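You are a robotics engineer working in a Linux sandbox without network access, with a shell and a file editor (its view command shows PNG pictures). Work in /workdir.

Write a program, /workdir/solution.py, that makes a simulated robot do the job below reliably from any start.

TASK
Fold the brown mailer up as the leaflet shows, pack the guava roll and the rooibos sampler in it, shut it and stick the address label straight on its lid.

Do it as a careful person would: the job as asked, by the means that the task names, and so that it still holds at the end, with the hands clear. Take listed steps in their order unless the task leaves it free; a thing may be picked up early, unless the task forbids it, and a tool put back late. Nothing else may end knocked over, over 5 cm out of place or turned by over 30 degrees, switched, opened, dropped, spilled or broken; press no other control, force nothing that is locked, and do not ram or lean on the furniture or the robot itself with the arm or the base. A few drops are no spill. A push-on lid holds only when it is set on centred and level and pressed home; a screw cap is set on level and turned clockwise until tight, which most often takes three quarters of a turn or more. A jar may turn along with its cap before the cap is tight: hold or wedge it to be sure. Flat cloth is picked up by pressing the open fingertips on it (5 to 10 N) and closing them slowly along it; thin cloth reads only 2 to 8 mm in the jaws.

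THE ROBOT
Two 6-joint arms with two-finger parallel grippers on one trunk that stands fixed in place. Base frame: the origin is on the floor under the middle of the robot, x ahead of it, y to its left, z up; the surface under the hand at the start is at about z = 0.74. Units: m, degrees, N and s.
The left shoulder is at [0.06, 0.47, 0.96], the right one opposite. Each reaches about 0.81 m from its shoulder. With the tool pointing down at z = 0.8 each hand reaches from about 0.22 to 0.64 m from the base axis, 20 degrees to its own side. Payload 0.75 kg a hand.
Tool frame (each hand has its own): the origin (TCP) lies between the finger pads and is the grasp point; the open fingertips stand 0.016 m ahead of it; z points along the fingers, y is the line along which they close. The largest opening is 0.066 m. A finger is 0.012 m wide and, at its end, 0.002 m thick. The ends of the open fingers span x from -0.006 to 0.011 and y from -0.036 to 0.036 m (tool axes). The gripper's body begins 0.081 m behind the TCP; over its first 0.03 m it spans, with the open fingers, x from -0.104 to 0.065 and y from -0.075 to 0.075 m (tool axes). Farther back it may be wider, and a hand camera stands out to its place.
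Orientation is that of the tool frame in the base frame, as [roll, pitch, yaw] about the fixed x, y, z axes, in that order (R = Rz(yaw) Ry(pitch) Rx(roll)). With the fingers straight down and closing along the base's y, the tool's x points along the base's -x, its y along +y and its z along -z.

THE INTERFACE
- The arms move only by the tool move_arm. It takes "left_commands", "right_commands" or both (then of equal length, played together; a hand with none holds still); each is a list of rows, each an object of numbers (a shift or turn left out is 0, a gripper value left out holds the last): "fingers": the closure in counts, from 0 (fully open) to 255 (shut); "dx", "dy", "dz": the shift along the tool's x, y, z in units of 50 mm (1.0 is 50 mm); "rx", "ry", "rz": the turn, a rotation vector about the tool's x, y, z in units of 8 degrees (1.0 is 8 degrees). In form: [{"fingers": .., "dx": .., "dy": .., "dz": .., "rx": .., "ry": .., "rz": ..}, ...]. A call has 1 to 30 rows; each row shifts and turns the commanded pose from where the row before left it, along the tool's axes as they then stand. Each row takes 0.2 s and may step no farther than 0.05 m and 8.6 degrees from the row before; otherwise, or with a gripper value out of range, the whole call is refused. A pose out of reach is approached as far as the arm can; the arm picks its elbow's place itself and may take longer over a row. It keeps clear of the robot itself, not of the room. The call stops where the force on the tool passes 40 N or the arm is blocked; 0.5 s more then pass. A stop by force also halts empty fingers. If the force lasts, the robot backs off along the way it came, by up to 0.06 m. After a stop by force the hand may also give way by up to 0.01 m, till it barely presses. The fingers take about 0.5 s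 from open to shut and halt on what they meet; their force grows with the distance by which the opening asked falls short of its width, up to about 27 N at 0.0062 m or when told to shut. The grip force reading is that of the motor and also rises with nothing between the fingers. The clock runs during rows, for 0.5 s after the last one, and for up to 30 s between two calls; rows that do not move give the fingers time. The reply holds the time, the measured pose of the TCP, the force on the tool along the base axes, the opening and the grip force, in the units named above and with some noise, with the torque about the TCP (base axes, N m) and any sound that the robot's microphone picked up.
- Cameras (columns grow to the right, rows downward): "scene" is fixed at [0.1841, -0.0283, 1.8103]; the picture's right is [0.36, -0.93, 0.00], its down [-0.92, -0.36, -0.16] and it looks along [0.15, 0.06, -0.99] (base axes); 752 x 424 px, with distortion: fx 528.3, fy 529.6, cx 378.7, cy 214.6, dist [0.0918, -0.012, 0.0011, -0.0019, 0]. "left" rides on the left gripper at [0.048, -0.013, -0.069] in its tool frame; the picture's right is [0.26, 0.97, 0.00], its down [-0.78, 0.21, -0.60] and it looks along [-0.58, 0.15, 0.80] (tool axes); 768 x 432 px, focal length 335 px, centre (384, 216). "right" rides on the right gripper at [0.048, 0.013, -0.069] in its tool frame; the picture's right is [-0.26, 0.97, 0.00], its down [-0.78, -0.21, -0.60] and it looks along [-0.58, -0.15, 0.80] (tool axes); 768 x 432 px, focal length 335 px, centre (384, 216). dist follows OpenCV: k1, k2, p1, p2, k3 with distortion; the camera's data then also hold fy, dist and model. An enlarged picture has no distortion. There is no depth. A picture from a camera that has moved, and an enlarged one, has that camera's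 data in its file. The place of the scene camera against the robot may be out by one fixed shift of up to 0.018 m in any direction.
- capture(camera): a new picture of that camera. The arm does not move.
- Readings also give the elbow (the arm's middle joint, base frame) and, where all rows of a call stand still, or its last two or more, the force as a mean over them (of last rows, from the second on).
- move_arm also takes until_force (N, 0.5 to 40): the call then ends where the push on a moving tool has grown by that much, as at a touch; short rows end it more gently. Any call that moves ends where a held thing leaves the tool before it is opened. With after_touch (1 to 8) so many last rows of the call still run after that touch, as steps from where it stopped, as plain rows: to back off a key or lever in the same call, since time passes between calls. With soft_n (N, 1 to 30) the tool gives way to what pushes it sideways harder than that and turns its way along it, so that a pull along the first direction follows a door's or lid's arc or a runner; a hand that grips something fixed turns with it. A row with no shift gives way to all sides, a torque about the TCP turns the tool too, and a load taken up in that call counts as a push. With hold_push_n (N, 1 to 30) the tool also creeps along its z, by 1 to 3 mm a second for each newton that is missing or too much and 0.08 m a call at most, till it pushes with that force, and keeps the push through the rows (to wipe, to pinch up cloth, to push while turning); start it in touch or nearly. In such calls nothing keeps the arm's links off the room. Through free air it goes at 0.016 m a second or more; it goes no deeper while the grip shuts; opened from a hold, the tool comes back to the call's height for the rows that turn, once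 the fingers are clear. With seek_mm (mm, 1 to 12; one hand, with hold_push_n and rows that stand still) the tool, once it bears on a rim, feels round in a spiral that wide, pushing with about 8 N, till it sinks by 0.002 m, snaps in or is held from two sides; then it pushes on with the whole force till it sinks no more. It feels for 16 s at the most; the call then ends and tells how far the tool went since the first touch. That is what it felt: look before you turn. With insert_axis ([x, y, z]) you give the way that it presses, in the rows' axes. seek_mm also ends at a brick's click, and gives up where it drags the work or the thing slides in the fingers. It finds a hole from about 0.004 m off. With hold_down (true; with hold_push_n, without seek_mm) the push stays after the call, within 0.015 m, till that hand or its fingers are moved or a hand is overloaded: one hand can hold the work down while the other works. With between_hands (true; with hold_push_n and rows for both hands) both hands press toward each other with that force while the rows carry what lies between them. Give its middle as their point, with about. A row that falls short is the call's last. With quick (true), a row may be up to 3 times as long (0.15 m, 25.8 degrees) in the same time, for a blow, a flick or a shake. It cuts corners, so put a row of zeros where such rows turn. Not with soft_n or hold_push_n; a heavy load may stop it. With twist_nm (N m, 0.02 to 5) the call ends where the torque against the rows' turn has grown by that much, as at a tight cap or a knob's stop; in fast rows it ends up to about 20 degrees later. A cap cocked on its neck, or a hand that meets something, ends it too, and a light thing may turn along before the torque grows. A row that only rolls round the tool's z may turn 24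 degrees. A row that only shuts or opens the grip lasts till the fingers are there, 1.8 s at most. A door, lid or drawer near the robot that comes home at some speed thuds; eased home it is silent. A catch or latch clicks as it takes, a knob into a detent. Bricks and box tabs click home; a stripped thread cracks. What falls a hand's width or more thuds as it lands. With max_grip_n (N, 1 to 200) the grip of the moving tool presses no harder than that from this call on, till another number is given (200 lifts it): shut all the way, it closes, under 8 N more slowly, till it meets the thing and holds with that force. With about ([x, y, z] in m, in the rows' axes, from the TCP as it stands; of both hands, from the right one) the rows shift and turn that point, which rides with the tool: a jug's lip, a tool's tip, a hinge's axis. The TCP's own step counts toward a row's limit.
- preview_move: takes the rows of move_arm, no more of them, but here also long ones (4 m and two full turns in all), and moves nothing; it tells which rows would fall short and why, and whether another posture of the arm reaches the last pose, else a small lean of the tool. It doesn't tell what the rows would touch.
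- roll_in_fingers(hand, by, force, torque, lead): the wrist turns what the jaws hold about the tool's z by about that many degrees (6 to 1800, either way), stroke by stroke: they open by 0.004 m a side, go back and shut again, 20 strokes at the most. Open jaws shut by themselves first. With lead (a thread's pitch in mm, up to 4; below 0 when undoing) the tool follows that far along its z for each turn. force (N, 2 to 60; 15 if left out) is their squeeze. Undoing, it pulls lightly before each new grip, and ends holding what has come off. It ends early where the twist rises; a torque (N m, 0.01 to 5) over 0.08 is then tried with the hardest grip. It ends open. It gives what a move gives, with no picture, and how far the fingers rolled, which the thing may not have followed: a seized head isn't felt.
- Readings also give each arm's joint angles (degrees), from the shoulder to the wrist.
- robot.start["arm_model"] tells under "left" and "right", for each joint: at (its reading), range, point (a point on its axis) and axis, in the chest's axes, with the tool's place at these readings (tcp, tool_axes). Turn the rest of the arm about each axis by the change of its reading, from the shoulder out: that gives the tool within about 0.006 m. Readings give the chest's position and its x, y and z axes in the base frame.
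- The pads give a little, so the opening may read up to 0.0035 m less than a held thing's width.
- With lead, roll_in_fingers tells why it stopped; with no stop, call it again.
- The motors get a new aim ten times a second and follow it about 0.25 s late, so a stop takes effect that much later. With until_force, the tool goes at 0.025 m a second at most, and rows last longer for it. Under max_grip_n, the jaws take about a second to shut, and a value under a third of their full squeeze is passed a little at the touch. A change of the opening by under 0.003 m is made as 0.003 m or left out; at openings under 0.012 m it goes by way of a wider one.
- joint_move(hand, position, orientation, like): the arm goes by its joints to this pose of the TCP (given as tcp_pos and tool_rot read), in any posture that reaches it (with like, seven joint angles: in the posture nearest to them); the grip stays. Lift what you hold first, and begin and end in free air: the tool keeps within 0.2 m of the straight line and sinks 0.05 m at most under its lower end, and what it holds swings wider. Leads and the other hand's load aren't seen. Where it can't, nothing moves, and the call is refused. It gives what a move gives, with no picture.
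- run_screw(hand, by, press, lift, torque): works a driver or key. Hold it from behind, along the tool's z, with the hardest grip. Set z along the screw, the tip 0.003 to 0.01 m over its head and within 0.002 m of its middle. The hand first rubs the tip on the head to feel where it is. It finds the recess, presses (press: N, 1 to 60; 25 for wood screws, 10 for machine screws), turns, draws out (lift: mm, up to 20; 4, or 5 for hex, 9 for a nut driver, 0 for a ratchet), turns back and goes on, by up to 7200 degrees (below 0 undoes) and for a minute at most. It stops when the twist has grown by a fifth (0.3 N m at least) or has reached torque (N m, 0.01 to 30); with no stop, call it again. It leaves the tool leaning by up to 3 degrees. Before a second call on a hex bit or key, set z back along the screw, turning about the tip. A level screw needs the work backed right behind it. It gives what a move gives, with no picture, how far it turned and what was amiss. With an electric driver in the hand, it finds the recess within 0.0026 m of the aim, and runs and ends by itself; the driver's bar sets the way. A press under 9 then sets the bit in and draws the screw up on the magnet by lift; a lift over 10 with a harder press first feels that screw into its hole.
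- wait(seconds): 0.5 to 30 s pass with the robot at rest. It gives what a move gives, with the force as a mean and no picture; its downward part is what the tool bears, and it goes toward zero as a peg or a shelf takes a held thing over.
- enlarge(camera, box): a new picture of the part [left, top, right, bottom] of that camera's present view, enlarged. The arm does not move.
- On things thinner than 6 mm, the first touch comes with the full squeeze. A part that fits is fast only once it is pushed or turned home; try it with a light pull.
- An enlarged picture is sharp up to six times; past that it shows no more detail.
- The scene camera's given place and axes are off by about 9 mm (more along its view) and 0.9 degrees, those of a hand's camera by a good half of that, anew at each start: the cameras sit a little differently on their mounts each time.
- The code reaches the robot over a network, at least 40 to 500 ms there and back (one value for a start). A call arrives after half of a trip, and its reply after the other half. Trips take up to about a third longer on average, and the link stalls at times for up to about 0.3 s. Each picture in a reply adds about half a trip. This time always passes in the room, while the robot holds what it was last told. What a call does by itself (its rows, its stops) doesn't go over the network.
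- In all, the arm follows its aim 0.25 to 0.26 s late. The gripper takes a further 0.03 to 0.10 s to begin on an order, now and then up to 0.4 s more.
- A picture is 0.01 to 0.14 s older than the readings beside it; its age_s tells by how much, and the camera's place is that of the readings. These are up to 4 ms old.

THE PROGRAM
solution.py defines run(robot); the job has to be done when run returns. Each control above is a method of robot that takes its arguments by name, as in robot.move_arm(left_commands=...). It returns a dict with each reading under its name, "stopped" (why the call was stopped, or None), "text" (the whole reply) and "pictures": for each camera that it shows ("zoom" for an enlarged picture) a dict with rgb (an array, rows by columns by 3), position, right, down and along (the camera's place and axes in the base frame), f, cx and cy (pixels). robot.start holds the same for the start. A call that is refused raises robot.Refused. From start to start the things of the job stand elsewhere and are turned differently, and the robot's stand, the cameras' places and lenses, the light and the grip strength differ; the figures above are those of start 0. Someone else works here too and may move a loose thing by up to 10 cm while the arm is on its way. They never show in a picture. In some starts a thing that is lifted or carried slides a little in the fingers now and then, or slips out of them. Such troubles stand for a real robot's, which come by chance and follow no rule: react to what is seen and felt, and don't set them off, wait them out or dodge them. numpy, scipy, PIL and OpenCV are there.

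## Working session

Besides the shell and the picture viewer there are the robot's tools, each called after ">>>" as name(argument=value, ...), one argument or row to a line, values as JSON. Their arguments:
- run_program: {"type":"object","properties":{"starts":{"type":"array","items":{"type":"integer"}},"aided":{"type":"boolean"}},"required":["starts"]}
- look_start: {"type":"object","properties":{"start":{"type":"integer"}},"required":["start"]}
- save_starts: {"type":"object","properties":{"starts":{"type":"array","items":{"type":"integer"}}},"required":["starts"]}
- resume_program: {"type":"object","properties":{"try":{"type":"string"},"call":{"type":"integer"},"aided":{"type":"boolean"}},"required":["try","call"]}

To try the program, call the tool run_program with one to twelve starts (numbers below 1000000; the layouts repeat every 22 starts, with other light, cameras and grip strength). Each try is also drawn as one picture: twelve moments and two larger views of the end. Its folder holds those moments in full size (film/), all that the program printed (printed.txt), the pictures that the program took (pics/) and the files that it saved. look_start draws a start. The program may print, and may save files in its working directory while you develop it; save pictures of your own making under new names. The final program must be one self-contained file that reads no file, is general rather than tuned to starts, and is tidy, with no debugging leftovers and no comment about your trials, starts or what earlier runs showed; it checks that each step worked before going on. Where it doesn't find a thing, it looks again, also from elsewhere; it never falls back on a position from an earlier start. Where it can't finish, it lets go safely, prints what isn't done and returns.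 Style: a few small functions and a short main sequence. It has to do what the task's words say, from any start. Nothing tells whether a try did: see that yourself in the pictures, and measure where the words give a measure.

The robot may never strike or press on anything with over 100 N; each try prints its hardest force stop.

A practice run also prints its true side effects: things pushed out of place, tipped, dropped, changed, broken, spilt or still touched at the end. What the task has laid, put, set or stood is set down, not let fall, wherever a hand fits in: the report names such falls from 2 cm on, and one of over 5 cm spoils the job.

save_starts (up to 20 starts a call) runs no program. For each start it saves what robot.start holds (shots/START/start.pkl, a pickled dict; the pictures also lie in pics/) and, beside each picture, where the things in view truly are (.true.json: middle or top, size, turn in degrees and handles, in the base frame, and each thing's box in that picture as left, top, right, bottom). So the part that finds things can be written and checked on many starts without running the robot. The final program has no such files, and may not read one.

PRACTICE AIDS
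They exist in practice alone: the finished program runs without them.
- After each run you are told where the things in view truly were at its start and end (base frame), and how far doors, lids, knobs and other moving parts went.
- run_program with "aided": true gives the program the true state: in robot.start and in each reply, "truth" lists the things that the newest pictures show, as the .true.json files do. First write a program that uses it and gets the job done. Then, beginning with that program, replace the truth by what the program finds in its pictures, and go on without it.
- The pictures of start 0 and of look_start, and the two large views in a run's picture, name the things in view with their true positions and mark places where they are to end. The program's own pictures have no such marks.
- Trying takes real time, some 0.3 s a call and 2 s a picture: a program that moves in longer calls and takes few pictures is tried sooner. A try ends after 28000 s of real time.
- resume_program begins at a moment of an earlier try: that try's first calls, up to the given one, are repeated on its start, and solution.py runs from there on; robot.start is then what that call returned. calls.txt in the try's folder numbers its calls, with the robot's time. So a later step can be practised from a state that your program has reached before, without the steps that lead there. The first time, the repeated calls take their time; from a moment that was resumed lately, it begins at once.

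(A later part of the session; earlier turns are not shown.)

```bash
cd /workdir; cat devh.py ops.py dry.py check.py d.sh v/lay.py v/t1.py mont.py
```

```text
"""dev harness: truth-based box pose, logging, checkpoints"""
import sys,pickle,os,importlib
sys.path.insert(0,'/workdir')
import build; open('/workdir/sol.py','w').write(build.text())
from sol import *
import sol
from dev import thing,project as dproject
np.set_printoptions(suppress=True,linewidth=200,precision=1)
SHORT={'right':'R','left':'L','front':'f','back':'b','outer':'o','inner':'i','wall':'W','ear':'E','top':'T','lid':'Lid','wing':'G','tuck':'Tuck','flap':''}
class Proxy:
    def __init__(s,robot,n=0): s._r=robot; s.n=n; s.start=robot.start; s.Refused=robot.Refused; s.truth={}; s.note(robot.start)
    def note(s,r):
        s.seen=[t['name'] for t in r.get('truth',[])]
        for t in r.get('truth',[]): s.truth[t['name']]=t
    def __getattr__(s,k):
        f=getattr(s._r,k)
        def g(**kw):
            s.n+=1; r=f(**kw)
            if k!='preview_move': s.note(r)
            if k=='move_arm':
                for l in r['text'].split('\n'):
                    if not l.startswith(('time','left','right','chest','stopped')): print('  >>',l[:150])
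            return r
        return g
def true_box(tr):
    m=tr['brown mailer']; c=np.array(m['centre'][:2]); zs=[]; 
    for k,v in {' left outer wall':(-93.3,0),' right outer wall':(93.3,0),' front wall':(0,-56.6),' back wall':(0,56.6)}.items():
        t=tr.get('brown mailer'+k)
        if t and 'pivot' in t: zs.append(((np.array(t['pivot'][:2])-c)@[1,1j])*np.conj(complex(*v)))
    yaw=np.degrees(np.angle(sum(zs))) if zs else m['yaw']
    if abs(wrap(yaw-m['yaw']))>0.8: yaw=m['yaw']
    return flat_pose(*c*1000,yaw)
class Dev(Rig):
    def __init__(s,robot,ck=None):
        super().__init__(Proxy(robot)); s.shots=[]; s.log=[]; s.last={}; s.quiet=2
        s.scene=pickle.load(open('/workdir/shots/21/start.pkl','rb'))['pictures']['scene']
        for side,h in((-1,'left'),(1,'right')):
            p,R,d,bt=pickle.load(open('/workdir/cal21.pkl','rb'))[h]; a=s.arms[side]; a.offsets=d; a.shift=bt*1000; a.mount=pose(p*1000,R); s.rebase(side)
        if ck:
            n,arms,tr=pickle.load(open(f'/workdir/ck/{ck}.pkl','rb')); s.robot.n=n; s.robot.truth={**tr,**s.robot.truth}
            for k in arms: s.arms[k].__dict__.update(arms[k])
        s.locate()
    def locate(s): s.box=true_box({k:v for k,v in s.robot.truth.items() if k in s.robot.seen or k=='brown mailer'}); return s.box
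    def expect(s,**a): pass
    def move(s,ways,**kw):
        Rig.move(s,ways,**kw)
        for k in ways: a=s.arms[k]; s.log.append(dict(side=k,goal=a.joints_for(a.goal),cmd=a.solve(a.command),q=s.joints(k),read=s.read_pose(k),sense=a.sense.copy(),kw=kw,F=s.read(k,'wrist_force'),n=s.robot.n))
    def mark(s,name):
        pickle.dump((s.robot.n,{k:a.__dict__ for k,a in s.arms.items()},s.robot.truth),open(f'/workdir/ck/{name}.pkl','wb')); print('CKPT',name,os.path.basename(os.getcwd()),'call',s.robot.n)
    def angles(s):
        o={''.join(SHORT[w] for w in k.split()[2:]):round(t['now']) for k,t in s.robot.truth.items() if k in s.robot.seen and 'now' in t and k.startswith('brown')}
        for k in s.robot.seen:
            t=s.robot.truth[k]; w=k.split()
            if w[-1] in('ear','wing'):
                a=s.box[:3,:3].T@t['axis']*(1 if w[2]=='left' else -1); e=-1 if 'front' in k else 1; n='lid@' if w[-1]=='wing' else w[3][0]+'W'
                if n not in o: o[n]=round(np.degrees(np.arctan2(a[2]*e,a[1])))
        r={k:v for k,v in o.items() if abs(v)>2 and abs(v-s.last.get(k,999))>=s.quiet}; s.last.update(r); return r
    def say(s,tag,*sides):
        m=s.robot.truth['brown mailer']; I=inverse(s.box); o=[]
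        for k in sides:
            T=I@s.where(k); e=carry(T,(4.2,0,15.5))-carry(I@s.arms[k].goal,(4.2,0,15.5))
            o.append(f"{'LR'[k>0]} e{np.round(e).astype(int)} F{np.round(I[:3,:3]@s.read(k,'wrist_force')).astype(int)} g{s.opening(k):.0f}")
        print(f"[{s.reply['time']:.0f}] {tag}",*o,np.round(carry(I,np.array(m['centre'])*1000-TABLE)).astype(int),f"y{m['yaw']:.0f}"+(f" t{m['tilt']}" if m['tilt'] else ''),' '.join(f'{k}={v}' for k,v in sorted(s.angles().items())))
    def go(s,ways,tag=None,**kw):
        B=s.box; f=lambda w:(B@w[0],w[1]) if isinstance(w,tuple) else B@w
        s.move({k:[f(w) for w in (v if isinstance(v,list) else [v])] for k,v in ways.items()},**kw)
        if tag is not None: s.say(tag,*ways)
    def fly(s,ends): s.swing({k:((s.box@w[0],w[1]) if isinstance(w,tuple) else s.box@w) for k,w in ends.items()})
    def zoom(s,c=(0,40,30),w=520):
        p=s.scene; P=(carry(s.box,c)+TABLE)/1000; q=dproject(p,P)[0]; w=w/1000*p['f']/np.linalg.norm(P-p['position']); h=w*424/752
        r=s.robot.enlarge(camera='scene',box=[int(x) for x in(q[0]-w/2,q[1]-h/2,q[0]+w/2,q[1]+h/2)]); s.keep('scene',r['pictures']['zoom'])
    def snap(s,side):
        h=s.arms[side].name; s.keep(h,s.robot.capture(camera=h)['pictures'][h])
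    def keep(s,cam,p):
        s.shots.append(dict(cam=cam,pic=p,truth=dict(s.robot.truth),seen=s.robot.seen,where={k:s.where(k) for k in s.arms},gap={k:s.opening(k) for k in s.arms},q={k:s.joints(k) for k in s.arms}))
    def save(s):
        from mont import mont
        pickle.dump(s.shots,open('shots.pkl','wb')); pickle.dump(s.log,open('log.pkl','wb'))
        if s.shots: mont([np.ascontiguousarray(x['pic']['rgb'][...,::-1]) for x in s.shots],'/workdir/v/last.png',2 if len(s.shots)<5 else 3,1 if len(s.shots)<5 else .68,list(range(len(s.shots))))
def runner(f,ck=None):
    def run(robot):
        b=sys.modules[__name__].Dev(robot,ck)
        try: f(b)
        except Trouble as e: print('TROUBLE',e); b.say('',-1,1); b.zoom()
        finally: b.save()
    return run
from devh import *
def press(b,side,uv,R,gap,z=3.5,f=13):
    b.go({side:(tip_at((*uv,z+25),R),gap)}); b.go({side:[tip_at((*uv,z+8),R)]}); b.go({side:tip_at((*uv,z+1),R)},stride=3); b.go({side:tip_at((*uv,z),R)},push=-Z*f)
def lift_off(b,side,dz=40):
    b.move({side:[pose(Z*dz)@b.arms[side].goal]})
def arc(H,out,th,r,off=0):
    return np.array(H,float)+(out*cos(th)+Z*sin(th))*r+(out*sin(th)-Z*cos(th))*off
def az_of(d): return np.degrees(np.arctan2(d[1],d[0]))
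def edge_lift(b,side,H,out,r,cam,z0=1,top=50,ov=(14,9),n=6,tilt=8,leave=True):
    R=stacked_jaws(az_of(-out),tilt,cam); H=vec(*H,z0); P=lambda p:tip_at(p,R,OPEN,out)
    b.go({side:(P(arc(H,out,0,r+12)+Z*12),OPEN)}); b.go({side:P(arc(H,out,0,r+12)-Z*1.5)},stride=4)
    b.go({side:P(arc(H,out,0,r-ov[0])-Z*1.5)},stride=6)
    b.go({side:[P(arc(H,out,t,r-np.interp(t,[0,top],ov))) for t in np.linspace(0,top,n+1)[1:]]},tag='lifted')
    if leave: b.go({side:P(arc(H,out,top*.7,r+18))})
def wing_pose(wall,lam,gam,dl,s=70,d=25):
    es=vec(0,cos(lam),sin(lam)); n=vec(0,-sin(lam),cos(lam)); dd=vec(-cos(gam),0,0)+n*sin(gam)
    return tip_at(vec(-82.3,56.6+59*cos(wall),1.5+59*sin(wall))+es*s+dd*d, tool_axes(-dd*cos(dl)-es*sin(dl),es))
def press(b,side,uv,R,gap,z=3.5,f=13):
    back=-R[:,2]; p=vec(*uv,z)
    b.go({side:[(tip_at(p+back*35+Z*12,R),gap),tip_at(p+Z*8,R)]}); b.go({side:tip_at(p+Z,R)},stride=3); b.go({side:tip_at(p,R)},push=-Z*f)
TIP=vec(4.2,0,15.5)
def drag(b,to,u=125,f=6):
    R={s:level_jaws(90+90*s,25) for s in(-1,1)}; P=lambda z:{s:(tip_at((s*u,0,z),R[s]),0) for s in R}
    b.go(P(40)); b.go(P(12)); b.go(P(6),stride=3); b.go(P(5),push=-Z*f)
    on={s:inverse(b.box)@b.where(s) for s in R}; want={s:carry(to@on[s],TIP) for s in R}
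    b.box=to; b.go(P(5),push=-Z*f,stride=10,swing=2)
    for i in range(3):
        e={s:(want[s]-carry(b.where(s),TIP))*[1,1,0] for s in R}; print(e)
        if max(map(np.linalg.norm,e.values()))<3: break
        b.move({s:[pose(e[s])@b.arms[s].goal] for s in R},push=-Z*f,stride=4)
    b.say('dragged'); b.move({s:[pose(Z*3)@b.where(s),pose(Z*35)@b.where(s)] for s in R}); b.say('dragged'); b.locate()
def inward(s,az,tilt): return level_jaws(90+s*(90-az),tilt)
def ear_pose(s,e,phi,az,tilt,z,r=44):
    return tip_at(vec(s*90,e*57.5,z)+r*vec(s*cos(phi),-e*sin(phi),0)+5*vec(s*sin(phi),e*cos(phi),0),inward(s,az,tilt))
EAR={1:((-20,-22,48,12),(20,-10,50,13),(55,4,52,16),(90,5,52,19),(125,9,52,16),(155,14,52,12)),-1:((-20,26,46,11),(20,22,46,12),(55,16,46,16),(90,10,46,19),(125,0,46,16),(155,-12,48,12))}
def LR(s): return 'LR'[s>0]
def ears(b,s):
    b.fly({s:(tip_at((s*165,0,80),inward(s,5,46)),0)})
    for e in(1,-1):
        P=[ear_pose(s,e,*a) for a in EAR[e]]
        b.go({s:[pose((s*25,0,62))@P[0],P[0]]},rest=1); b.settle(s); b.go({s:P[1:]},stride=10,tag='ear'); b.wait(8)
        b.go({s:[P[4],P[3],pose((s*25,0,10))@P[3],tip_at((s*160,0,75),inward(s,10,48))]},stride=15,tag='off'); b.expect(**{'ear'+LR(s)+'fb'[e>0]:90})
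def upright(b,s):
    R=inward(s,-15,52); b.go({s:[tip_at((s*165,105,125),R),tip_at((s*112,105,122),R)]}); b.go({s:tip_at((s*112,48,125),R)},stride=10,tag='lid')
    b.go({s:[tip_at((s*112,80,125),R),tip_at((s*160,80,125),R)]})
    R=inward(s,25,44); b.go({s:[tip_at((s*140,-85,80),R),tip_at((s*78,-80,48),R)]}); b.go({s:tip_at((s*78,-55,48),R)},stride=6,tag='front')
    b.go({s:[tip_at((s*78,-80,48),R),tip_at((s*140,-85,80),R)]},tag='off'); b.expect(wallb=85,wallf=85)
def side_pose(s,a,be,r,tilt,gap,lead=False,dz=0,v=-8):
    out=X*s; p=arc(arc(arc(vec(s*93.3,v,1.5+dz),out,a,59.1),out,a+min(90,be*.7),6.8),out,a+be,r,1.5)
    gap=min(gap,(96-s*p[0])/cos(tilt)) if be>60 else gap
    return tip_at(p,stacked_jaws(90+s*(90-.6*tilt),tilt,Y),gap,-out if lead else out),gap
def roll(b,s):
    P=lambda *a:side_pose(s,*a)
    b.fly({s:P(20,0,76,8,66)}); b.locate()
    b.go({s:P(9,0,71,8,66)},rest=1); b.settle(s); b.go({s:P(4,0,71,8,66)},rest=1,tag='hover'); b.settle(s); b.go({s:P(-.6,0,70,8,66)},stride=4,tag='land'); b.go({s:P(-.6,0,47,8,66)},stride=6)
    b.go({s:[P(*a) for a in((10,0,49,8,66),(25,0,51,10,66),(45,0,50,12,66),(70,0,47,14,66),(94,0,44,14,66))]},stride=10,tag='up'); b.wait(2)
    b.go({s:[P(60,0,50,14,66),P(36,0,64,14,66)]},tag='off',stride=15,rest=2)
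    b.go({s:[pose((s*20,0,25))@P(36,0,64,14,66)[0],pose((s*15,0,45))@P(36,0,64,14,66,1)[0],pose((s*15,0,0))@P(36,0,64,14,66,1)[0]]})
    b.go({s:[P(*a) for a in((50,0,50,15,66,1),(70,0,46,20,66,1),(90,0,42,25,66,1))]},stride=10,tag='up')
    b.go({s:[P(*a) for a in((91,30,42,25,66,1),(91,60,42,25,66,1,-2),(90,90,42,20,66,1,-4),(90,115,42,12,66,1,-8),(90,140,42,5,66,1,-11),(90,160,42,0,66,1,-13))]},stride=8,tag='160')
def home(b,s,gap=8,f=26):
    b.go({s:side_pose(s,90,180,42,0,gap,1,-13)},stride=3,rest=1,tag='shut'); print(b.read(s,'gripper_force'),(inverse(b.box)@b.where(s))[2,3]-15.5)
    b.move({s:[pose(-Z*5)@b.where(s)]},push=-Z*f,rest=2); b.say('down',s); print((inverse(b.box)@b.where(s))[2,3]-15.5)
    b.move({s:[b.where(s)]},push=-Z*4); b.say('eased',s)
    b.move({s:[(b.where(s),g) for g in(12,16,30)]}); b.say('open',s); lift_off(b,s,60); b.say('up'); b.expect(**{k+LR(s):90 for k in('outer','top','inner')})
    b.locate(); b.go({s:(wall_pose(s,85),0)}); press(b,s,(s*88.5,0),stacked_jaws(0,0,Y),0,62,22); b.say('pressed',s); lift_off(b,s,40); b.say('off')
def wall_pose(s,z=28,v=-18): return tip_at((s*90,v,z),stacked_jaws(0,0,Y))
def shift(b,s,to):
    b.fly({s:(wall_pose(s,90),40)}); b.go({s:wall_pose(s)}); b.jaws(s,0); print(b.read(s,'gripper_force')); b.go({s:wall_pose(s,36)})
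    b.box=to; b.go({s:wall_pose(s,36)},stride=20,swing=4); b.go({s:wall_pose(s,28)},stride=4); b.go({s:wall_pose(s,27)},push=-Z*8,rest=2); b.say('shifted',s); b.locate()
def pack(b,name,w,vc,z0,tilt):
    t=b.robot.truth[name]; c=np.array(t['centre'])*1000-TABLE; d=heading(t['yaw']); s=-1
    d=d*np.sign(d@(b.arms[s].shoulder-c)); R=tool_axes(-Z,d); G=tip_at((*c[:2],6),R)
    b.swing({s:(pose(Z*110)@G,OPEN)}); b.move({s:[pose(Z*25)@G]},rest=1); b.settle(s); b.move({s:[G]},stride=6)
    b.jaws(s,0,max_grip_n=6); print('grip',b.opening(s),b.read(s,'gripper_force')); lift_off(b,s,110)
    R=spin(X*tilt)@tool_axes(-Z,-X); P=tip_at(vec(0,vc-w/2,z0)+spin(X*tilt)@vec(0,w/2,6),R)
    b.fly({s:pose((-120,-45,100-z0))@P}); b.go({s:pose((0,-25,100-z0))@P}); b.go({s:[pose((0,-14,45))@P,pose((0,-3,12))@P]},stride=15,rest=1); b.settle(s); b.go({s:P},stride=4,tag='down')
    b.jaws(s,w+9,max_grip_n=200); b.go({s:[pose((0,-8,25))@P,pose((0,-35,110-z0))@P,pose((-120,-50,110-z0))@P]},stride=15,tag='out'); b.locate()
    t=b.robot.truth[name]; print(carry(inverse(b.box),np.array(t['centre'])*1000-TABLE),t['yaw'],t['tilt'])
def lid_frame(lam): return pose((0,56.6,60.5),spin(X*lam))
def on_lid(s,u,front,gap,lam=0,up=68,yaw=0,dl=10,finger=-Y):
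    R=spin(Z*s*yaw)@tool_axes(-s*X*cos(dl)-Z*sin(dl),Z)
    return lid_frame(lam)@tip_at((s*u,-front,up),R,gap,finger),gap
def wing_sweep(s,g,gap,yaw,r=38,lam=0): return on_lid(s,82.3+r*cos(g)+2*sin(g),r*sin(g)-2*cos(g),gap,lam,yaw=yaw)
def flap_pose(phi,az,r=42): return tip_at(arc(vec(50,56.6,170),Y,90+phi,r,4),inward(1,az,58))
def tuck_pose(lam,at_a,gap,a=50,s=1,lean=35,u=15):
    R=spin(X*(lam+at_a-90))@inward(s,0,lean)
    return tip_at(carry(lid_frame(lam),(s*u,1.5,109.5-a)),R,gap,Y),gap
def label_grip(pitch,lean,cam=1):
    return spin(-X*pitch)@spin(Z*lean)@tool_axes(Y,X*cam)
def hzoom(b,side,P,w):
    if type(b).__name__=="Dry": return
    a=b.arms[side]; C=b.where(side)@a.mount; q=carry(inverse(C),P); x,y=384+335*q[0]/q[2],216+335*q[1]/q[2]; w=w*335/q[2]; h=w*432/768; x=np.clip(x,w/2,767-w/2); y=np.clip(y,h/2,431-h/2)
    r=b.robot.enlarge(camera=a.name,box=[int(v) for v in(x-w/2,y-h/2,x+w/2,y+h/2)]); b.keep(a.name,r['pictures']['zoom'])
def lsay(b,tag):
    o=[]
    for k in('address label','label feeder'):
        t=b.robot.truth[k]; o.append(f"{k[:5]}{'' if k in b.robot.seen else '?'} {np.round(carry(inverse(b.box),np.array(t['centre'])*1000-TABLE))} y{t['yaw']} t{t['tilt']} {t['foot_top_z']}")
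    T=inverse(b.box)@b.where(1); print(tag,carry(T,TIP).round(),b.box[:3,:3].T@b.read(1,'wrist_force'),f'g{b.opening(1):.1f}',*o)
"""dry run of solution.py on a perfect fake robot with clearance reports. usage: dry.py [ck]"""
import sys,pickle,os
sys.path.insert(0,'/workdir')
import devh; from devh import *
import check
class Fake:
    class Refused(Exception): pass
    def __init__(s,ck):
        r=pickle.load(open('/workdir/shots/21/start.pkl','rb')); s.r=dict(r); s.T={}
        import json,glob; s.r['truth']=json.load(open(glob.glob('/workdir/shots/21/pics/*scene.true.json')[0]))['things']
        if ck:
            n,arms,tr=pickle.load(open(f'/workdir/ck/{ck}.pkl','rb')); s.r['truth']=list(tr.values())
        s.start=s.r
    def move_arm(s,**k): return s.r
    def wait(s,**k): return s.r
    def joint_move(s,**k): return s.r
class Dry(Dev):
    assume={}
    def move(s,ways,**kw):
        tr=s.track(ways,kw.get('stride',30),kw.get('swing',7)); n=len(next(iter(tr.values()))); I=inverse(s.box)
        s.pending=getattr(s,'pending',[])+[{k:((I@tr[k][i][0],tr[k][i][1]) if k in tr else (I@s.arms[k].goal,s.arms[k].gap)) for k in s.arms} for i in sorted({n-1,n//2,n//4,3*n//4}-{0})]
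        try: Rig.move(s,ways,**kw)
        except Trouble as e:
            for i in range(n):
                for k in tr:
                    try: s.arms[k].joints_for(tr[k][i][0])
                    except Trouble:
                        print('FAIL step',i,'of',n,(I@tr[k][i][0])[:3,3],e)
                        try: print(s.arms[k].solve(tr[k][i][0]))
                        except Trouble: pass
                        import traceback; print([l.strip() for l in traceback.format_stack() if 'solution.py' in l or 'ops.py' in l]); sys.exit()
            print('FAIL',e); raise
        s.moved=list(ways); s.flush(os.environ.get('ALL'))
    def flush(s,all_):
        import io,contextlib,traceback
        line=[f.lineno for f in traceback.extract_stack() if f.filename.endswith('solution.py')][-1:]
        for hs in s.pending:
            o=io.StringIO()
            with contextlib.redirect_stdout(o): check.report(str(line),s.box,s.assume,hs)
            t=o.getvalue().strip().split(' | ')[1].split(', '); w=[x for x in t if '/' in x and not(x[0]==('L' if -1 not in s.moved else 'R' if 1 not in s.moved else '') and '/R.' not in x)]
            d=max([int(x.split(' d')[1].split()[0]) if '!!' not in x else 999 for x in t if x[1]==':'])
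            if all_: print(o.getvalue().strip())
            elif w or d>592: print(line,', '.join(w),f'd{d}' if d>592 else '')
        s.pending=[]
    def say(s,*a): pass
    def zoom(s,*a): pass
    def snap(s,*a): pass
    def mark(s,*a): pass
    def save(s): pass
    def opening(s,k): return 2
    def where(s,k): return s.arms[k].goal if s.arms[k].goal is not None else Rig.where(s,k)
    def locate(s): return s.box if hasattr(s,'box') else Dev.locate(s)
    def expect(s,**a): s.assume={**s.assume,**{NAMES[k]:v for k,v in a.items()}}
NAMES={check.nm(k):k for k in PANELS}
devh.Dev=Dry
import solution
solution.run(Fake(getattr(solution,'CK',None)))
"""dev: clearances and sketches"""
from sol import *
np.set_printoptions(suppress=True,linewidth=200,precision=1)
def hexa(a,b,step=5):
    """surface points of a solid between two rectangles (x0,x1,y0,y1,z)"""
    P=[]; n=int(abs(a[4]-b[4])/step)+2
    for k,t in enumerate(np.linspace(0,1,n)):
        x0,x1,y0,y1,z=np.array(a)*(1-t)+np.array(b)*t
        xs=np.linspace(x0,x1,int(abs(x1-x0)/step)+2); ys=np.linspace(y0,y1,int(abs(y1-y0)/step)+2)
        P+=[(x,y,z) for i,x in enumerate(xs) for j,y in enumerate(ys) if k in(0,n-1) or i in(0,len(xs)-1) or j in(0,len(ys)-1)]
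    return np.array(P,float)
def bx(x0,x1,y0,y1,z0,z1,step=7): return hexa((x0,x1,y0,y1,z0),(x0,x1,y0,y1,z1),step)
_F=np.vstack([hexa((-1,9,0,2,15.5),(-28,28,0,26,-55),3),hexa((-22,22,0,26,-55),(-22,22,0,26,-72),6)])
_B={s:{'rail':bx(-20,20,-75,75,-72,-100),'cam':bx(22,62,s*13-13,s*13+13,-62,-95),'d405':np.vstack([bx(-110,-60,-21,21,-97,-140),bx(-60,-35,-18,18,-115,-137)]),'body':bx(-37,20,-30,30,-100,-135),'wrist':bx(-28,28,-28,28,-135,-228,10)} for s in(-1,1)}
def cloud(side,T,gap,arm=None):
    d={'f+':_F+[0,gap/2,0],'f-':(_F+[0,gap/2,0])*[1,-1,1],**_B[side]}
    d={k:carry(T,v) for k,v in d.items()}
    if arm is not None:
        pts=arm.chain(arm.solve(T))[0]; R=tool_axes(pts[4]-pts[2],Z+X*.01); d['fore']=carry(pose(pts[4],R),bx(-30,30,-32,32,20,-300,14))
    return d
def panel_dist(P,name,T):
    Q=carry(inverse(T),P); poly=np.array(PANELS[name][3],float); a=poly; e=np.roll(poly,-1,0)-a
    d=Q[:,None,:2]-a; t=np.clip((d*e).sum(2)/(e*e).sum(1),0,1); d2=np.linalg.norm(d-t[...,None]*e,axis=2).min(1)
    cr=((a[:,1]>Q[:,1:2])!=((a+e)[:,1]>Q[:,1:2]))&(Q[:,:1]<a[:,0]+e[:,0]*(Q[:,1:2]-a[:,1])/(e[:,1]+1e-9)); ins=cr.sum(1)%2==1
    dz=abs(Q[:,2]-1.5)-1.5
    return np.where(ins,np.where(dz<2,-np.minimum(d2,9)*(dz<0)+np.maximum(dz,0),dz),np.hypot(d2,np.maximum(dz,0)))
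def nm(k): return k if isinstance(k,str) else k[0]+''.join(('L' if x<0 else 'R') if i==0 and k[0]!='wall' else ('f' if x<0 else 'b') for i,x in enumerate(k[1:]))
ARMS={s:Arm(s) for s in(-1,1)}
OBST={'feeder':(flat_pose(319,-340,-119),(60,59,76)),'label':(flat_pose(282,-319,-119),(30,41,76)),'guava':(flat_pose(374,287,177),(63,20,17)),'rooibos':(flat_pose(407,420,110),(48,23,18))}
def box_dist(P,T,h):
    Q=carry(inverse(T),P); Q[:,:2]=abs(Q[:,:2]); return np.linalg.norm(np.maximum(Q-h,0),axis=1).min()
def report(tag,B,angles,hands,lim=12):
    """hands: side -> (T in box frame, gap)"""
    from scipy.spatial import cKDTree
    out=[]; C={}
    for s,(T,g) in hands.items():
        n='LR'[s>0]
        try: q=ARMS[s].joints_for(B@T); pts=ARMS[s].chain(q)[0]; out.append(f'{n}: d{np.linalg.norm(pts[4]-pts[0]):.0f} q{np.round(q[3:]).astype(int)}')
        except Trouble as e: out.append(f'{n}: !!{e}'); C[s]=cloud(s,B@T,g); continue
        C[s]=cloud(s,B@T,g,ARMS[s])
    PP=panel_poses(angles)
    for s in C:
        n='LR'[s>0]
        for k,P in C[s].items():
            if k[0]!='f' or k=='fore':
                if P[:,2].min()<lim+3: out.append(f'{n}.{k}/table {P[:,2].min():.0f}')
            d=np.hypot(np.maximum(P[:,0]-190,0),np.maximum(P[:,2]-93,0)).min()
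            if d<lim+15: out.append(f'{n}.{k}/plate {d:.0f}')
            for o,(T,h) in OBST.items():
                d=box_dist(P,T,h)
                if d<lim+5: out.append(f'{n}.{k}/{o} {d:.0f}')
            for name in PANELS:
                if np.allclose(PP[name],np.eye(4)): continue
                d=panel_dist(P,name,B@PP[name]).min()
                if d<lim: out.append(f'{n}.{k}/{nm(name)} {d:.0f}')
    if len(C)==2:
        best=min((cKDTree(P).query(Q)[0].min(),a,b) for a,P in C[-1].items() for b,Q in C[1].items())
        if best[0]<lim+20: out.append(f'L.{best[1]}/R.{best[2]} {best[0]:.0f}')
    print(tag,'|',', '.join(out))
def extent(B,side,T,gap,h):
    P=np.vstack(list(cloud(side,B@T,gap,ARMS[side]).values())); return carry(inverse(B),P[P[:,2]<h])
cd /workdir; python dry.py 2>&1 | python -c "
import sys,re
best={};other=[]
for l in sys.stdin:
    m=re.match(r'\[(\d+)\] (.*)',l)
    if not m: other.append(l.rstrip()[:220]); continue
    for k,v in re.findall(r'(\S+/\S+) (-?\d+)',l): best.setdefault(int(m[1]),{}); best[int(m[1])][k]=min(int(v),best[int(m[1])].get(k,99))
    for v in re.findall(r' d(\d+)',l): best.setdefault(int(m[1]),{}); best[int(m[1])]['reach']=max(int(v),best[int(m[1])].get('reach',0))
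for n in best: print(n,' '.join(f'{k}:{v}' for k,v in best[n].items()))
print('\n'.join(other[-6:]))"
import sys; sys.path.insert(0,'/workdir')
import json,glob
from sol import *
def layout(s):
    tr={}
    for f in glob.glob(f'/workdir/shots/{s}/pics/*.true.json'):
        for t in json.load(open(f))['things']: tr[t['name']]=t
    return tr
from lay import *
import pickle,time
from mont import mont
np.set_printoptions(suppress=True,linewidth=220,precision=1)
def draw(view,solids,looks,spacing=5):
    im=np.ascontiguousarray(view.rgb[...,::-1]).astype(np.uint8); c=Contour(view,solids,spacing); c.snap(solids,looks,2)
    for p,ok in zip(view.project(c.points(solids)),c.found): cv2.circle(im,tuple(int(v) for v in np.round(np.clip(p,-999,999)*8)),10,(0,255,0) if ok else (0,0,255),-1,16,3)
    return im
def truth(tr,n): return flat_pose(*np.array(tr[n]['centre'][:2])*1000,tr[n]['yaw'])
def err(A,B,per=360): return vec(*(A[:2,3]-B[:2,3]),wrap(yaw_of(A)-yaw_of(B),per))
if __name__=='__main__':
  ims=[]
  for s in(21,17,44,5,9,11,2):
    S=pickle.load(open(f'/workdir/runs/057_start{s}/shots.pkl','rb')); v=View(S[1]['pic']); tr=S[1]['truth']; o=[]
    for n,looks,sol_,ar,span,turns,step in(('brown mailer',card_looks,mailer_solids({}),flat_pose(340,0,-90),(140,250),range(-70,71,4),10),('guava roll',green_looks,block(125,40,0,17),flat_pose(400,250,0),(220,260),range(0,180,8),7),('rooibos sampler',red_looks,block(95,46,0,18),flat_pose(400,250,0),(220,260),range(0,180,8),7),('address label',white_looks,block(60,82,75,75.2),flat_pose(400,-380,-90),(220,240),range(-48,49,8),6)):
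        t=time.time(); T=search([v],looks,sol_,ar,span,turns,step); t1=time.time()
        x,C,seen=fit([v],looks,lambda x:placed(T@flat_pose(*x),sol_),(20,20,8)); T=T@flat_pose(*x)
        o+=[err(T,truth(tr,n),180),f'{seen:.2f} {t1-t:.1f}+{time.time()-t1:.1f}s']
    print(s,*o)
import cv2, numpy as np, sys
def mont(files, out, cols=2, scale=1.0, labels=None):
    ims=[cv2.imread(f) if isinstance(f,str) else f for f in files]
    h=max(i.shape[0] for i in ims); w=max(i.shape[1] for i in ims)
    rows=(len(ims)+cols-1)//cols
    M=np.zeros((rows*h,cols*w,3),np.uint8)
    for k,i in enumerate(ims):
        i=i.copy()
        if labels is not None:
            cv2.putText(i,str(labels[k]),(5,20),0,0.6,(0,0,255),2)
        M[(k//cols)*h:(k//cols)*h+i.shape[0],(k%cols)*w:(k%cols)*w+i.shape[1]]=i
    if scale!=1: M=cv2.resize(M,None,fx=scale,fy=scale,interpolation=cv2.INTER_AREA if scale<1 else cv2.INTER_CUBIC)
    cv2.imwrite(out,M)
if __name__=="__main__":
    mont(sys.argv[4:],sys.argv[1],int(sys.argv[2]),float(sys.argv[3]),[f.split('/')[-1] for f in sys.argv[4:]])
```

```bash
cd /workdir; for f in v/s_back.py runs/039*/solution.py v/s_front.py v/s_ears.py v/s_side.py runs/046*/solution.py runs/048*/solution.py v/s_pack.py v/s_close.py v/s_label.py; do echo "#### $f"; grep -v "^import sys\|^from ops\|^run=" $f; done
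```

```text
#### v/s_back.py
def main(b):
    R1=level_jaws(150,40)
    b.fly({1:(tip_at((35,185,100),R1),0),-1:tip_at((-145,180,100),stacked_jaws(0,8,-Y))})
    b.zoom((-50,100,40),450); b.locate()
    press(b,1,(35,185),R1,0,4.5); b.locate()
    edge_lift(b,-1,(-82.3,185),-X,50,-Y,1.5)
    R=stacked_jaws(0,52,Y); H=vec(-82.3,185,1.5); P=lambda t,r:tip_at(arc(H,-X,t,r),R,OPEN,-X)
    lift_off(b,-1,60); b.fly({-1:pose(Z*70)@P(15,68)}); b.go({-1:[P(15,68),P(4,62)]}); b.go({-1:P(2,42)},stride=6,tag='under')
    b.go({-1:[P(15,40),P(28,36),P(36,24)]},stride=6,tag='up')
    b.go({-1:(wing_pose(0,0,38,0),0)},stride=11,rest=2,tag='pinch')
    lift_off(b,1); b.fly({1:tip_at((205,0,70),level_jaws(0,0))}); press(b,1,(205,0),level_jaws(0,0),OPEN,3); b.say('held',1); b.locate(); b.mark('pinched')
    for w,l,g,dl in((15,12,28,5),(30,25,15,10),(60,52,0,14),(90,82,-4,14),(120,112,-8,14),(140,132,-8,14),(152,144,-8,14)):
        b.go({-1:wing_pose(w,l,g,dl)},tag=f'{w} {l} {g}',stride=15)
    b.zoom((-50,20,40),520)
    b.wait(8); b.say('wait')
    b.go({-1:[wing_pose(w,l,-8,14) for w,l in((140,132),(120,112),(105,97),(90,84))]},tag='back')
    b.jaws(-1,25); b.go({-1:wing_pose(90,84,0,14,d=85)},tag='out',rest=3)
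    b.zoom((-50,60,40),450); b.mark('backwall')
#### runs/039_start21/solution.py
CK='pinched'
def swung(a): p=vec(0,-56.6,1.5); R=spin(X*a); return pose(p-R@p,R)
def main(b):
    b.locate(); RV=level_jaws(-90,0)
    lift_off(b,1,40); b.fly({1:(tip_at((-10,-72,50),RV),0)}); press(b,1,(-10,-72),RV,0,3,18); b.say('held',1)
    for a,g,dl in((8,30,3),(18,15,7),(30,5,10),(45,0,10),(50,0,10)): b.go({-1:swung(a)@wing_pose(0,0,g,dl)},tag=f'swing {a}',stride=15)
    b.zoom((-50,20,40),560); b.wait(3); b.say('wait')
    b.go({-1:[swung(a)@wing_pose(0,0,g,dl) for a,g,dl in((35,3,10),(22,10,8))]},tag='back')
    lift_off(b,1,40); b.go({-1:swung(0)@wing_pose(8,8,28,5)},tag='flat')
    b.fly({1:(tip_at((205,0,70),level_jaws(0,0)),OPEN)}); b.zoom((-50,20,40),560); b.locate(); press(b,1,(205,0),level_jaws(0,0),OPEN,3,16); b.mark('preset')
    for w,l,g,dl in((30,25,15,10),(60,56,0,14),(90,86,-4,14),(120,116,-8,14),(140,134,-8,14),(152,144,-8,14)):
        b.go({-1:wing_pose(w,l,g,dl)},tag=f'{w} {l} {g}',stride=15)
    b.expect(wallb=142,lid=5)
    R=level_jaws(180,20); P=lambda t,r=48,dz=0:tip_at(arc(vec(30,56.6,1.5+dz),Y,t,r,3.5),R)
    lift_off(b,1,110); b.fly({1:(P(135,dz=60),0)}); b.go({1:P(135)},tag='over')
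    for t in(145,153,160): b.go({1:P(t)},stride=3,tag=f'press {t}')
    b.zoom((-50,20,40),520); b.wait(8); b.say('wait',-1,1)
    b.go({1:[P(135),P(135,dz=70),tip_at((220,20,130),R)]},tag='off')
    b.go({-1:[wing_pose(w,l,-4,14) for w,l in((140,134),(120,116),(105,102),(88,86))]},tag='back')
    b.jaws(-1,25); b.go({-1:wing_pose(88,86,0,14,d=85)},tag='out',rest=3)
    b.zoom((-50,60,40),450); b.say('end'); b.mark('backwall')
#### v/s_front.py
CK='preset'
def main(b):
    b.locate()
    b.go({-1:[wing_pose(*a) for a in((30,25,15,10),(60,56,0,14),(90,86,-4,14),(120,116,-8,14),(140,134,-8,14),(152,144,-8,14))]},tag='over',stride=15)
    b.wait(30); b.say('wait')
    b.go({-1:[wing_pose(w,l,-4,14) for w,l in((140,134),(120,116),(105,102),(88,87))]},tag='back')
    lift_off(b,1,110); W=wing_pose(86,86,0,14); b.go({-1:pose(Z*18)@W}); b.box=flat_pose(430,0,-90)
    b.go({-1:pose(Z*18)@W},tag='carried',stride=20); b.go({-1:W},stride=6,rest=2)
    b.jaws(-1,25); b.go({-1:wing_pose(86,86,0,14,d=85)},tag='out',rest=3); b.locate()
    b.expect(wallb=84,wallf=21)
    RH=level_jaws(0,45); R=stacked_jaws(110,40,X); P=lambda t,r,dz=0:tip_at(arc(vec(-60,-56.6,1.5+dz),-Y,t,r,1.5),R,OPEN,-Y)
    b.fly({-1:(tip_at((-160,10,70),RH),0),1:P(10,66,70)})
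    press(b,-1,(-104,18),RH,0,3,20); b.locate(); b.mark('front0'); b.expect(wallf=0)
    b.go({1:[P(8,68)]}); b.go({1:P(8,50)},stride=6,tag='under')
    for t,r in((30,47),(60,47),(90,47),(120,47),(140,47),(158,47)): b.go({1:P(t,r)},stride=8,tag=f'{t}')
    b.zoom((0,-30,20),480); b.wait(30); b.say('wait')
    b.go({1:[P(125,48),P(100,52),P(75,56),P(70,90)]},stride=12,rest=3,tag='off'); b.mark('walls'); b.zoom((0,-30,20),480)
#### v/s_ears.py
CK='walls'
def ear_pose(s,e,phi,az,tilt,roll,z,r=44):
    R=level_jaws(90+s*(90-az),tilt)@spin(Z*roll*-s)
    return tip_at(vec(s*90,e*57.5,z)+r*vec(s*cos(phi),-e*sin(phi),0)+5*vec(s*sin(phi),e*cos(phi),0),R)
EAR={1:((-20,-22,48,0,12),(20,-10,50,0,13),(55,4,52,0,16),(90,5,52,0,19),(125,9,52,0,17),(160,15,52,0,15)),-1:((-20,26,46,0,11),(20,22,46,0,12),(55,16,46,0,16),(90,10,46,0,19),(125,0,46,0,16),(160,-12,48,0,12))}
def main(b):
    b.locate(); b.expect(wallb=82,wallf=85,wingL=8); RH=stacked_jaws(180,20,Y)
    lift_off(b,1,70); lift_off(b,-1,15); b.go({-1:tip_at((-170,10,60),level_jaws(0,45))})
    b.fly({1:(tip_at((50,-12,90),RH),0)}); press(b,1,(35,-12),RH,0,3,14); b.locate()
    for e in(1,-1):
        P=[ear_pose(-1,e,*a) for a in EAR[e]]
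        b.go({-1:[pose((-30,0,30))@P[0],P[0]]},tag='at')
        for p,a in zip(P[1:],EAR[e][1:]): b.expect(**{'earL'+'fb'[e>0]:a[0]+8}); b.go({-1:p},stride=10,tag='ear')
        b.zoom((-40,0,30),400); b.wait(8); b.expect(**{'earL'+'fb'[e>0]:88})
        b.go({-1:[P[4],P[3],pose((-25,0,10))@P[3],tip_at((-160,0,75),level_jaws(10,48))]},stride=15,tag='off')
    b.zoom((-40,0,30),400); b.mark('earsL')
#### v/s_side.py
CK='earsL'
def side_pose(s,a,be,r,tilt,gap,lead=False,dz=0,v=-8):
    out=X*s; p=arc(arc(arc(vec(s*93.3,v,1.5+dz),out,a,59.1),out,a+min(90,be*.7),6.8),out,a+be,r,1.5)
    gap=min(gap,(96-s*p[0])/cos(tilt)) if be>60 else gap
    return tip_at(p,stacked_jaws(90+s*(90-.6*tilt),tilt,Y),gap,-out if lead else out),gap
def main(b):
    b.locate(); b.expect(wallb=78,wallf=82,wingL=8,earLf=93,earLb=93); RH=stacked_jaws(180,20,Y); s=-1
    lift_off(b,1,15); press(b,1,(62,-12),RH,0,3,16)
    R=level_jaws(-15,52); b.go({s:[tip_at((-165,105,125),R),tip_at((-112,105,122),R)]}); b.go({s:tip_at((-112,48,125),R)},stride=10,tag='lid')
    b.go({s:[tip_at((-112,80,125),R),tip_at((-160,80,125),R)]},tag='off')
    R=level_jaws(25,44); b.go({s:[tip_at((-140,-85,80),R),tip_at((-78,-80,48),R)]}); b.go({s:tip_at((-78,-55,48),R)},stride=6,tag='front')
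    b.go({s:[tip_at((-78,-80,48),R),tip_at((-140,-85,80),R)]},tag='off'); b.expect(wallb=85,wallf=85)
    P=lambda *a:side_pose(s,*a)
    def go(*a,**k): b.expect(outerL=min(a[0],90),topL=a[1]/2,innerL=a[1]/2); b.go({s:P(*a)},tag=f'{a[:2]}',**k); print(*[l for l in b.reply['text'].split('\n') if 'sound' in l],end='')
    b.fly({s:P(20,0,76,8,66)}); b.locate()
    b.go({s:P(5,0,71,8,66)}); b.go({s:P(-.3,0,70,8,66)},stride=4); b.go({s:P(-.3,0,47,8,66)},stride=6)
    b.go({s:[P(*a) for a in((10,0,49,8,66),(25,0,51,10,66),(45,0,50,12,66),(70,0,47,14,66),(94,0,44,14,66))]},stride=10,tag='up'); b.wait(2)
    b.go({s:[P(60,0,50,14,66),P(36,0,64,14,66)]},tag='off',stride=15,rest=2); b.expect(outerL=43)
    b.go({s:[pose((-20,0,25))@P(36,0,64,14,66)[0],pose((-15,0,45))@P(36,0,64,14,66,1)[0],pose((-15,0,0))@P(36,0,64,14,66,1)[0]]}); b.mark('prefold')
    b.go({s:[P(*a) for a in((50,0,50,15,66,1),(70,0,46,20,66,1),(90,0,42,25,66,1))]},stride=10,tag='up')
    for a in((91,30,42,25,66,1),(91,60,42,25,66,1,-2),(90,90,42,20,66,1,-4),(90,115,42,12,66,1,-8),(90,140,42,5,66,1,-11),(90,160,42,0,66,1,-13)): go(*a,stride=8)
    b.snap(s)
    go(90,180,42,0,8,1,-13,stride=4); b.jaws(s,0); b.say('shut',s); print(b.reply['text'])
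    b.jaws(s,40); b.say('open'); lift_off(b,s,80); b.say('up'); b.snap(s); b.mark('sideL')
#### runs/046_start21/solution.py
CK='sideL'
def main(b):
    b.locate(); b.expect(wallb=84,wallf=84,wingL=12,earLf=90,earLb=90,outerL=90,topL=90,innerL=90); RH=stacked_jaws(0,14,Y)
    lift_off(b,1,100); b.go({1:tip_at((150,-30,130),stacked_jaws(180,20,Y))})
    shift(b,-1,flat_pose(420,70,-90))
    ears(b,1); upright(b,1); b.mark('earsR'); roll(b,1); b.go({-1:wall_pose(-1)}); b.jaws(-1,40); lift_off(b,-1,80); b.mark('tray')
    b.fly({s:tip_at((s*230,-60,150),inward(s,20,40)) for s in(-1,1)}); b.zoom((0,20,60),420); b.snap(-1); b.snap(1)
#### runs/048_start21/solution.py
CK='earsR'
def main(b):
    b.locate(); roll(b,1); b.mark('r160'); home(b,1); b.go({-1:wall_pose(-1)}); b.jaws(-1,40); lift_off(b,-1,80); b.locate()
    b.fly({1:tip_at((230,-60,150),inward(1,20,40))})
    for s in(-1,):
        b.go({s:(wall_pose(s,90),0)}); press(b,s,(s*89,-4),stacked_jaws(0,0,Y),0,62,22); b.say('pressed',s); lift_off(b,s,40); b.say('off')
    b.fly({s:tip_at((s*230,-60,150),inward(s,20,40)) for s in(-1,)}); b.zoom((0,20,60),420); b.last={}; b.say('end'); b.mark('tray')
#### v/s_pack.py
CK='tray'
def main(b):
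    b.locate(); b.expect(wallb=90,wallf=90,**{k+s:90 for k in('outer','top','inner') for s in 'LR'})
    shift(b,-1,flat_pose(375,20,-90)); b.go({-1:wall_pose(-1)}); b.jaws(-1,40); lift_off(b,-1,80)
    pack(b,'guava roll',40,9,3,19); b.zoom((0,20,60),420)
    pack(b,'rooibos sampler',46,16,20,23); b.zoom((0,20,60),420); b.mark('packed')
    b.fly({-1:(on_lid(-1,160,14,28)),1:(pose((30,15,40))@flap_pose(-20,-15),0)})
    b.go({-1:on_lid(-1,66,14,28)},stride=15); b.jaws(-1,0); b.say('held',-1); b.locate()
    b.go({1:flap_pose(-20,-15)})
    for p,a in((20,-15),(55,-8),(90,0),(120,10),(150,20)): b.expect(flap=p); b.go({1:flap_pose(p,a)},stride=10,tag='flap')
    b.wait(6); b.go({1:[flap_pose(120,10),flap_pose(85,0),pose((100,0,15))@flap_pose(85,0)]},tag='off'); b.expect(flap=88); b.mark('flap')
    b.fly({1:on_lid(1,160,-18,40,yaw=15)}); b.go({1:wing_sweep(1,-25,40,15)})
    for a in((20,45,15),(55,50,10),(90,50,5),(120,38,0),(150,23,0),(176,0,0)): b.expect(wingR=a[0]); b.go({1:wing_sweep(1,*a)},stride=8,tag='wing')
    b.zoom((0,20,90),480); b.jaws(-1,28); b.go({-1:[on_lid(-1,150,14,28),on_lid(-1,150,-18,40,yaw=15),wing_sweep(-1,-25,40,15)]},tag='round')
    for a in((20,45,15),(55,50,10),(90,50,5),(120,37,0)): b.expect(wingL=a[0]); b.go({-1:wing_sweep(-1,*a)},stride=8,tag='wing')
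    b.mark('wings')
    for l in(20,45): b.expect(lid=l); b.go({-1:wing_sweep(-1,120,37,0,lam=l),1:wing_sweep(1,176,0,0,lam=l)},swing=4,tag='lid')
    b.go({s:[wing_sweep(s,g,k,0,lam=45) for g,k in((120,39),(90,48),(70,48))]+[on_lid(s,135,38,48,45)] for s in(-1,1)},stride=10,rest=2,tag='let go'); b.zoom((0,20,60),420); b.mark('ajar')
#### v/s_close.py
CK='wings'
def main(b):
    b.expect(wallb=90,wallf=90,flap=84,wingR=172,wingL=150,**{k+s:90 for k in('outer','top','inner') for s in 'LR'},**{'ear'+s+e:90 for s in 'LR' for e in 'fb'})
    b.box=b.arms[1].goal@inverse(wing_sweep(1,176,0,0)[0])
    b.go({-1:[wing_sweep(-1,150,23,0),wing_sweep(-1,176,0,0)]},stride=8,tag='wing'); b.expect(wingL=172)
    b.go({s:[wing_sweep(s,176,0,0,lam=l) for l in(15,30,45,58)] for s in(-1,1)},swing=4,tag='lid'); b.wait(12); b.expect(lid=45)
    b.go({s:wing_sweep(s,176,0,0,lam=34) for s in(-1,1)},swing=4,tag='lid'); b.expect(lid=34)
    b.go({s:[wing_sweep(s,g,k,0,lam=34) for g,k in((150,26),(120,41),(90,50),(70,50))]+[on_lid(s,135,38,50,34)] for s in(-1,1)},stride=10,rest=2,tag='let go'); b.mark('ajar')
    b.expect(wingL=100,wingR=100); b.locate()
    b.fly({1:(pose((100,10,30))@tuck_pose(22,35,66)[0],66)})
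    b.go({1:[pose((0,15,25))@tuck_pose(22,35,66)[0],tuck_pose(22,35,66)]},rest=1); b.settle(1)
    for a in((32,30,66),(45,29,62),(52,36,47),(60,36,47),(66,36,47),(72,36,47),(76,14,66),(84,6,66),(91,0,66)):
        b.expect(lid=a[0]); b.go({1:tuck_pose(*a)},stride=5,swing=4,tag=f'{a}')
        if a[0] in(60,76): b.snap(-1)
    b.mark('down')
    b.go({1:tuck_pose(91,0,66)},push=-Z*15,rest=2,tag='push'); b.snap(-1); lift_off(b,1,50); b.wait(3); b.say('off'); b.snap(-1)
#### v/s_label.py
CK='shut'
def main(b):
    B=b.box; t=b.robot.truth['address label']; c=np.array(t['centre'])*1000-TABLE; L=b.box=flat_pose(*c[:2],t['yaw'])
    R=label_grip(72,0,1); P=lambda v,z,g:(tip_at((0,v,z),R,g,-Y),g)
    b.fly({1:P(-40,130,60)}); b.go({1:[P(-48,90,60),P(-48,75,60)]},stride=10,rest=1); b.settle(1); b.go({1:[P(-48,63,60),P(-38,63,60)]},stride=3)
    b.go({1:[P(-33,75,50),P(-29,84,30),P(-28,86,0)]},stride=3,rest=2); lsay(b,'pinch'); b.snap(1)
    b.go({1:[P(-18,112,0),P(5,160,0)]},stride=5); lsay(b,'peel'); b.box=B
    R=label_grip(26,0,1); b.go({1:P(-29,125,0)},rest=1); b.settle(1); lsay(b,'hover'); b.zoom((0,0,60),300); b.mark('hover')
    b.go({1:P(-24,92,0)},stride=4); lsay(b,'touch'); b.go({1:[P(-27,78,0),P(-29,66,0)]},stride=3); lsay(b,'laid'); b.zoom((0,0,60),300)
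    RL=inward(-1,-10,35); b.fly({-1:(tip_at((-40,30,120),RL),0)}); press(b,-1,(0,32),RL,0,59,6); lift_off(b,-1,15);  press(b,-1,(0,5),RL,0,59,6); lsay(b,'pressed')
    b.go({1:P(-29,66,16)},rest=1); b.go({1:[P(-50,70,16),P(-70,85,16)]},stride=3); lsay(b,'out'); b.snap(-1); lift_off(b,1,80)
    for v in(-15,-33): lift_off(b,-1,15);  press(b,-1,(0,v),RL,0,59,6)
    lift_off(b,-1,40); b.fly({-1:tip_at((-230,-30,170),inward(-1,20,40))}); lsay(b,'done')
    b.box=L; R=label_grip(80,0,1); b.fly({1:P(-35,120,0)}); b.go({1:P(-35,55,0)}); b.go({1:P(-8,55,0)},stride=3); lsay(b,'pushed'); b.go({1:[P(-35,55,0),P(-35,120,0)]}); b.box=B; b.zoom((0,0,60),300)
```

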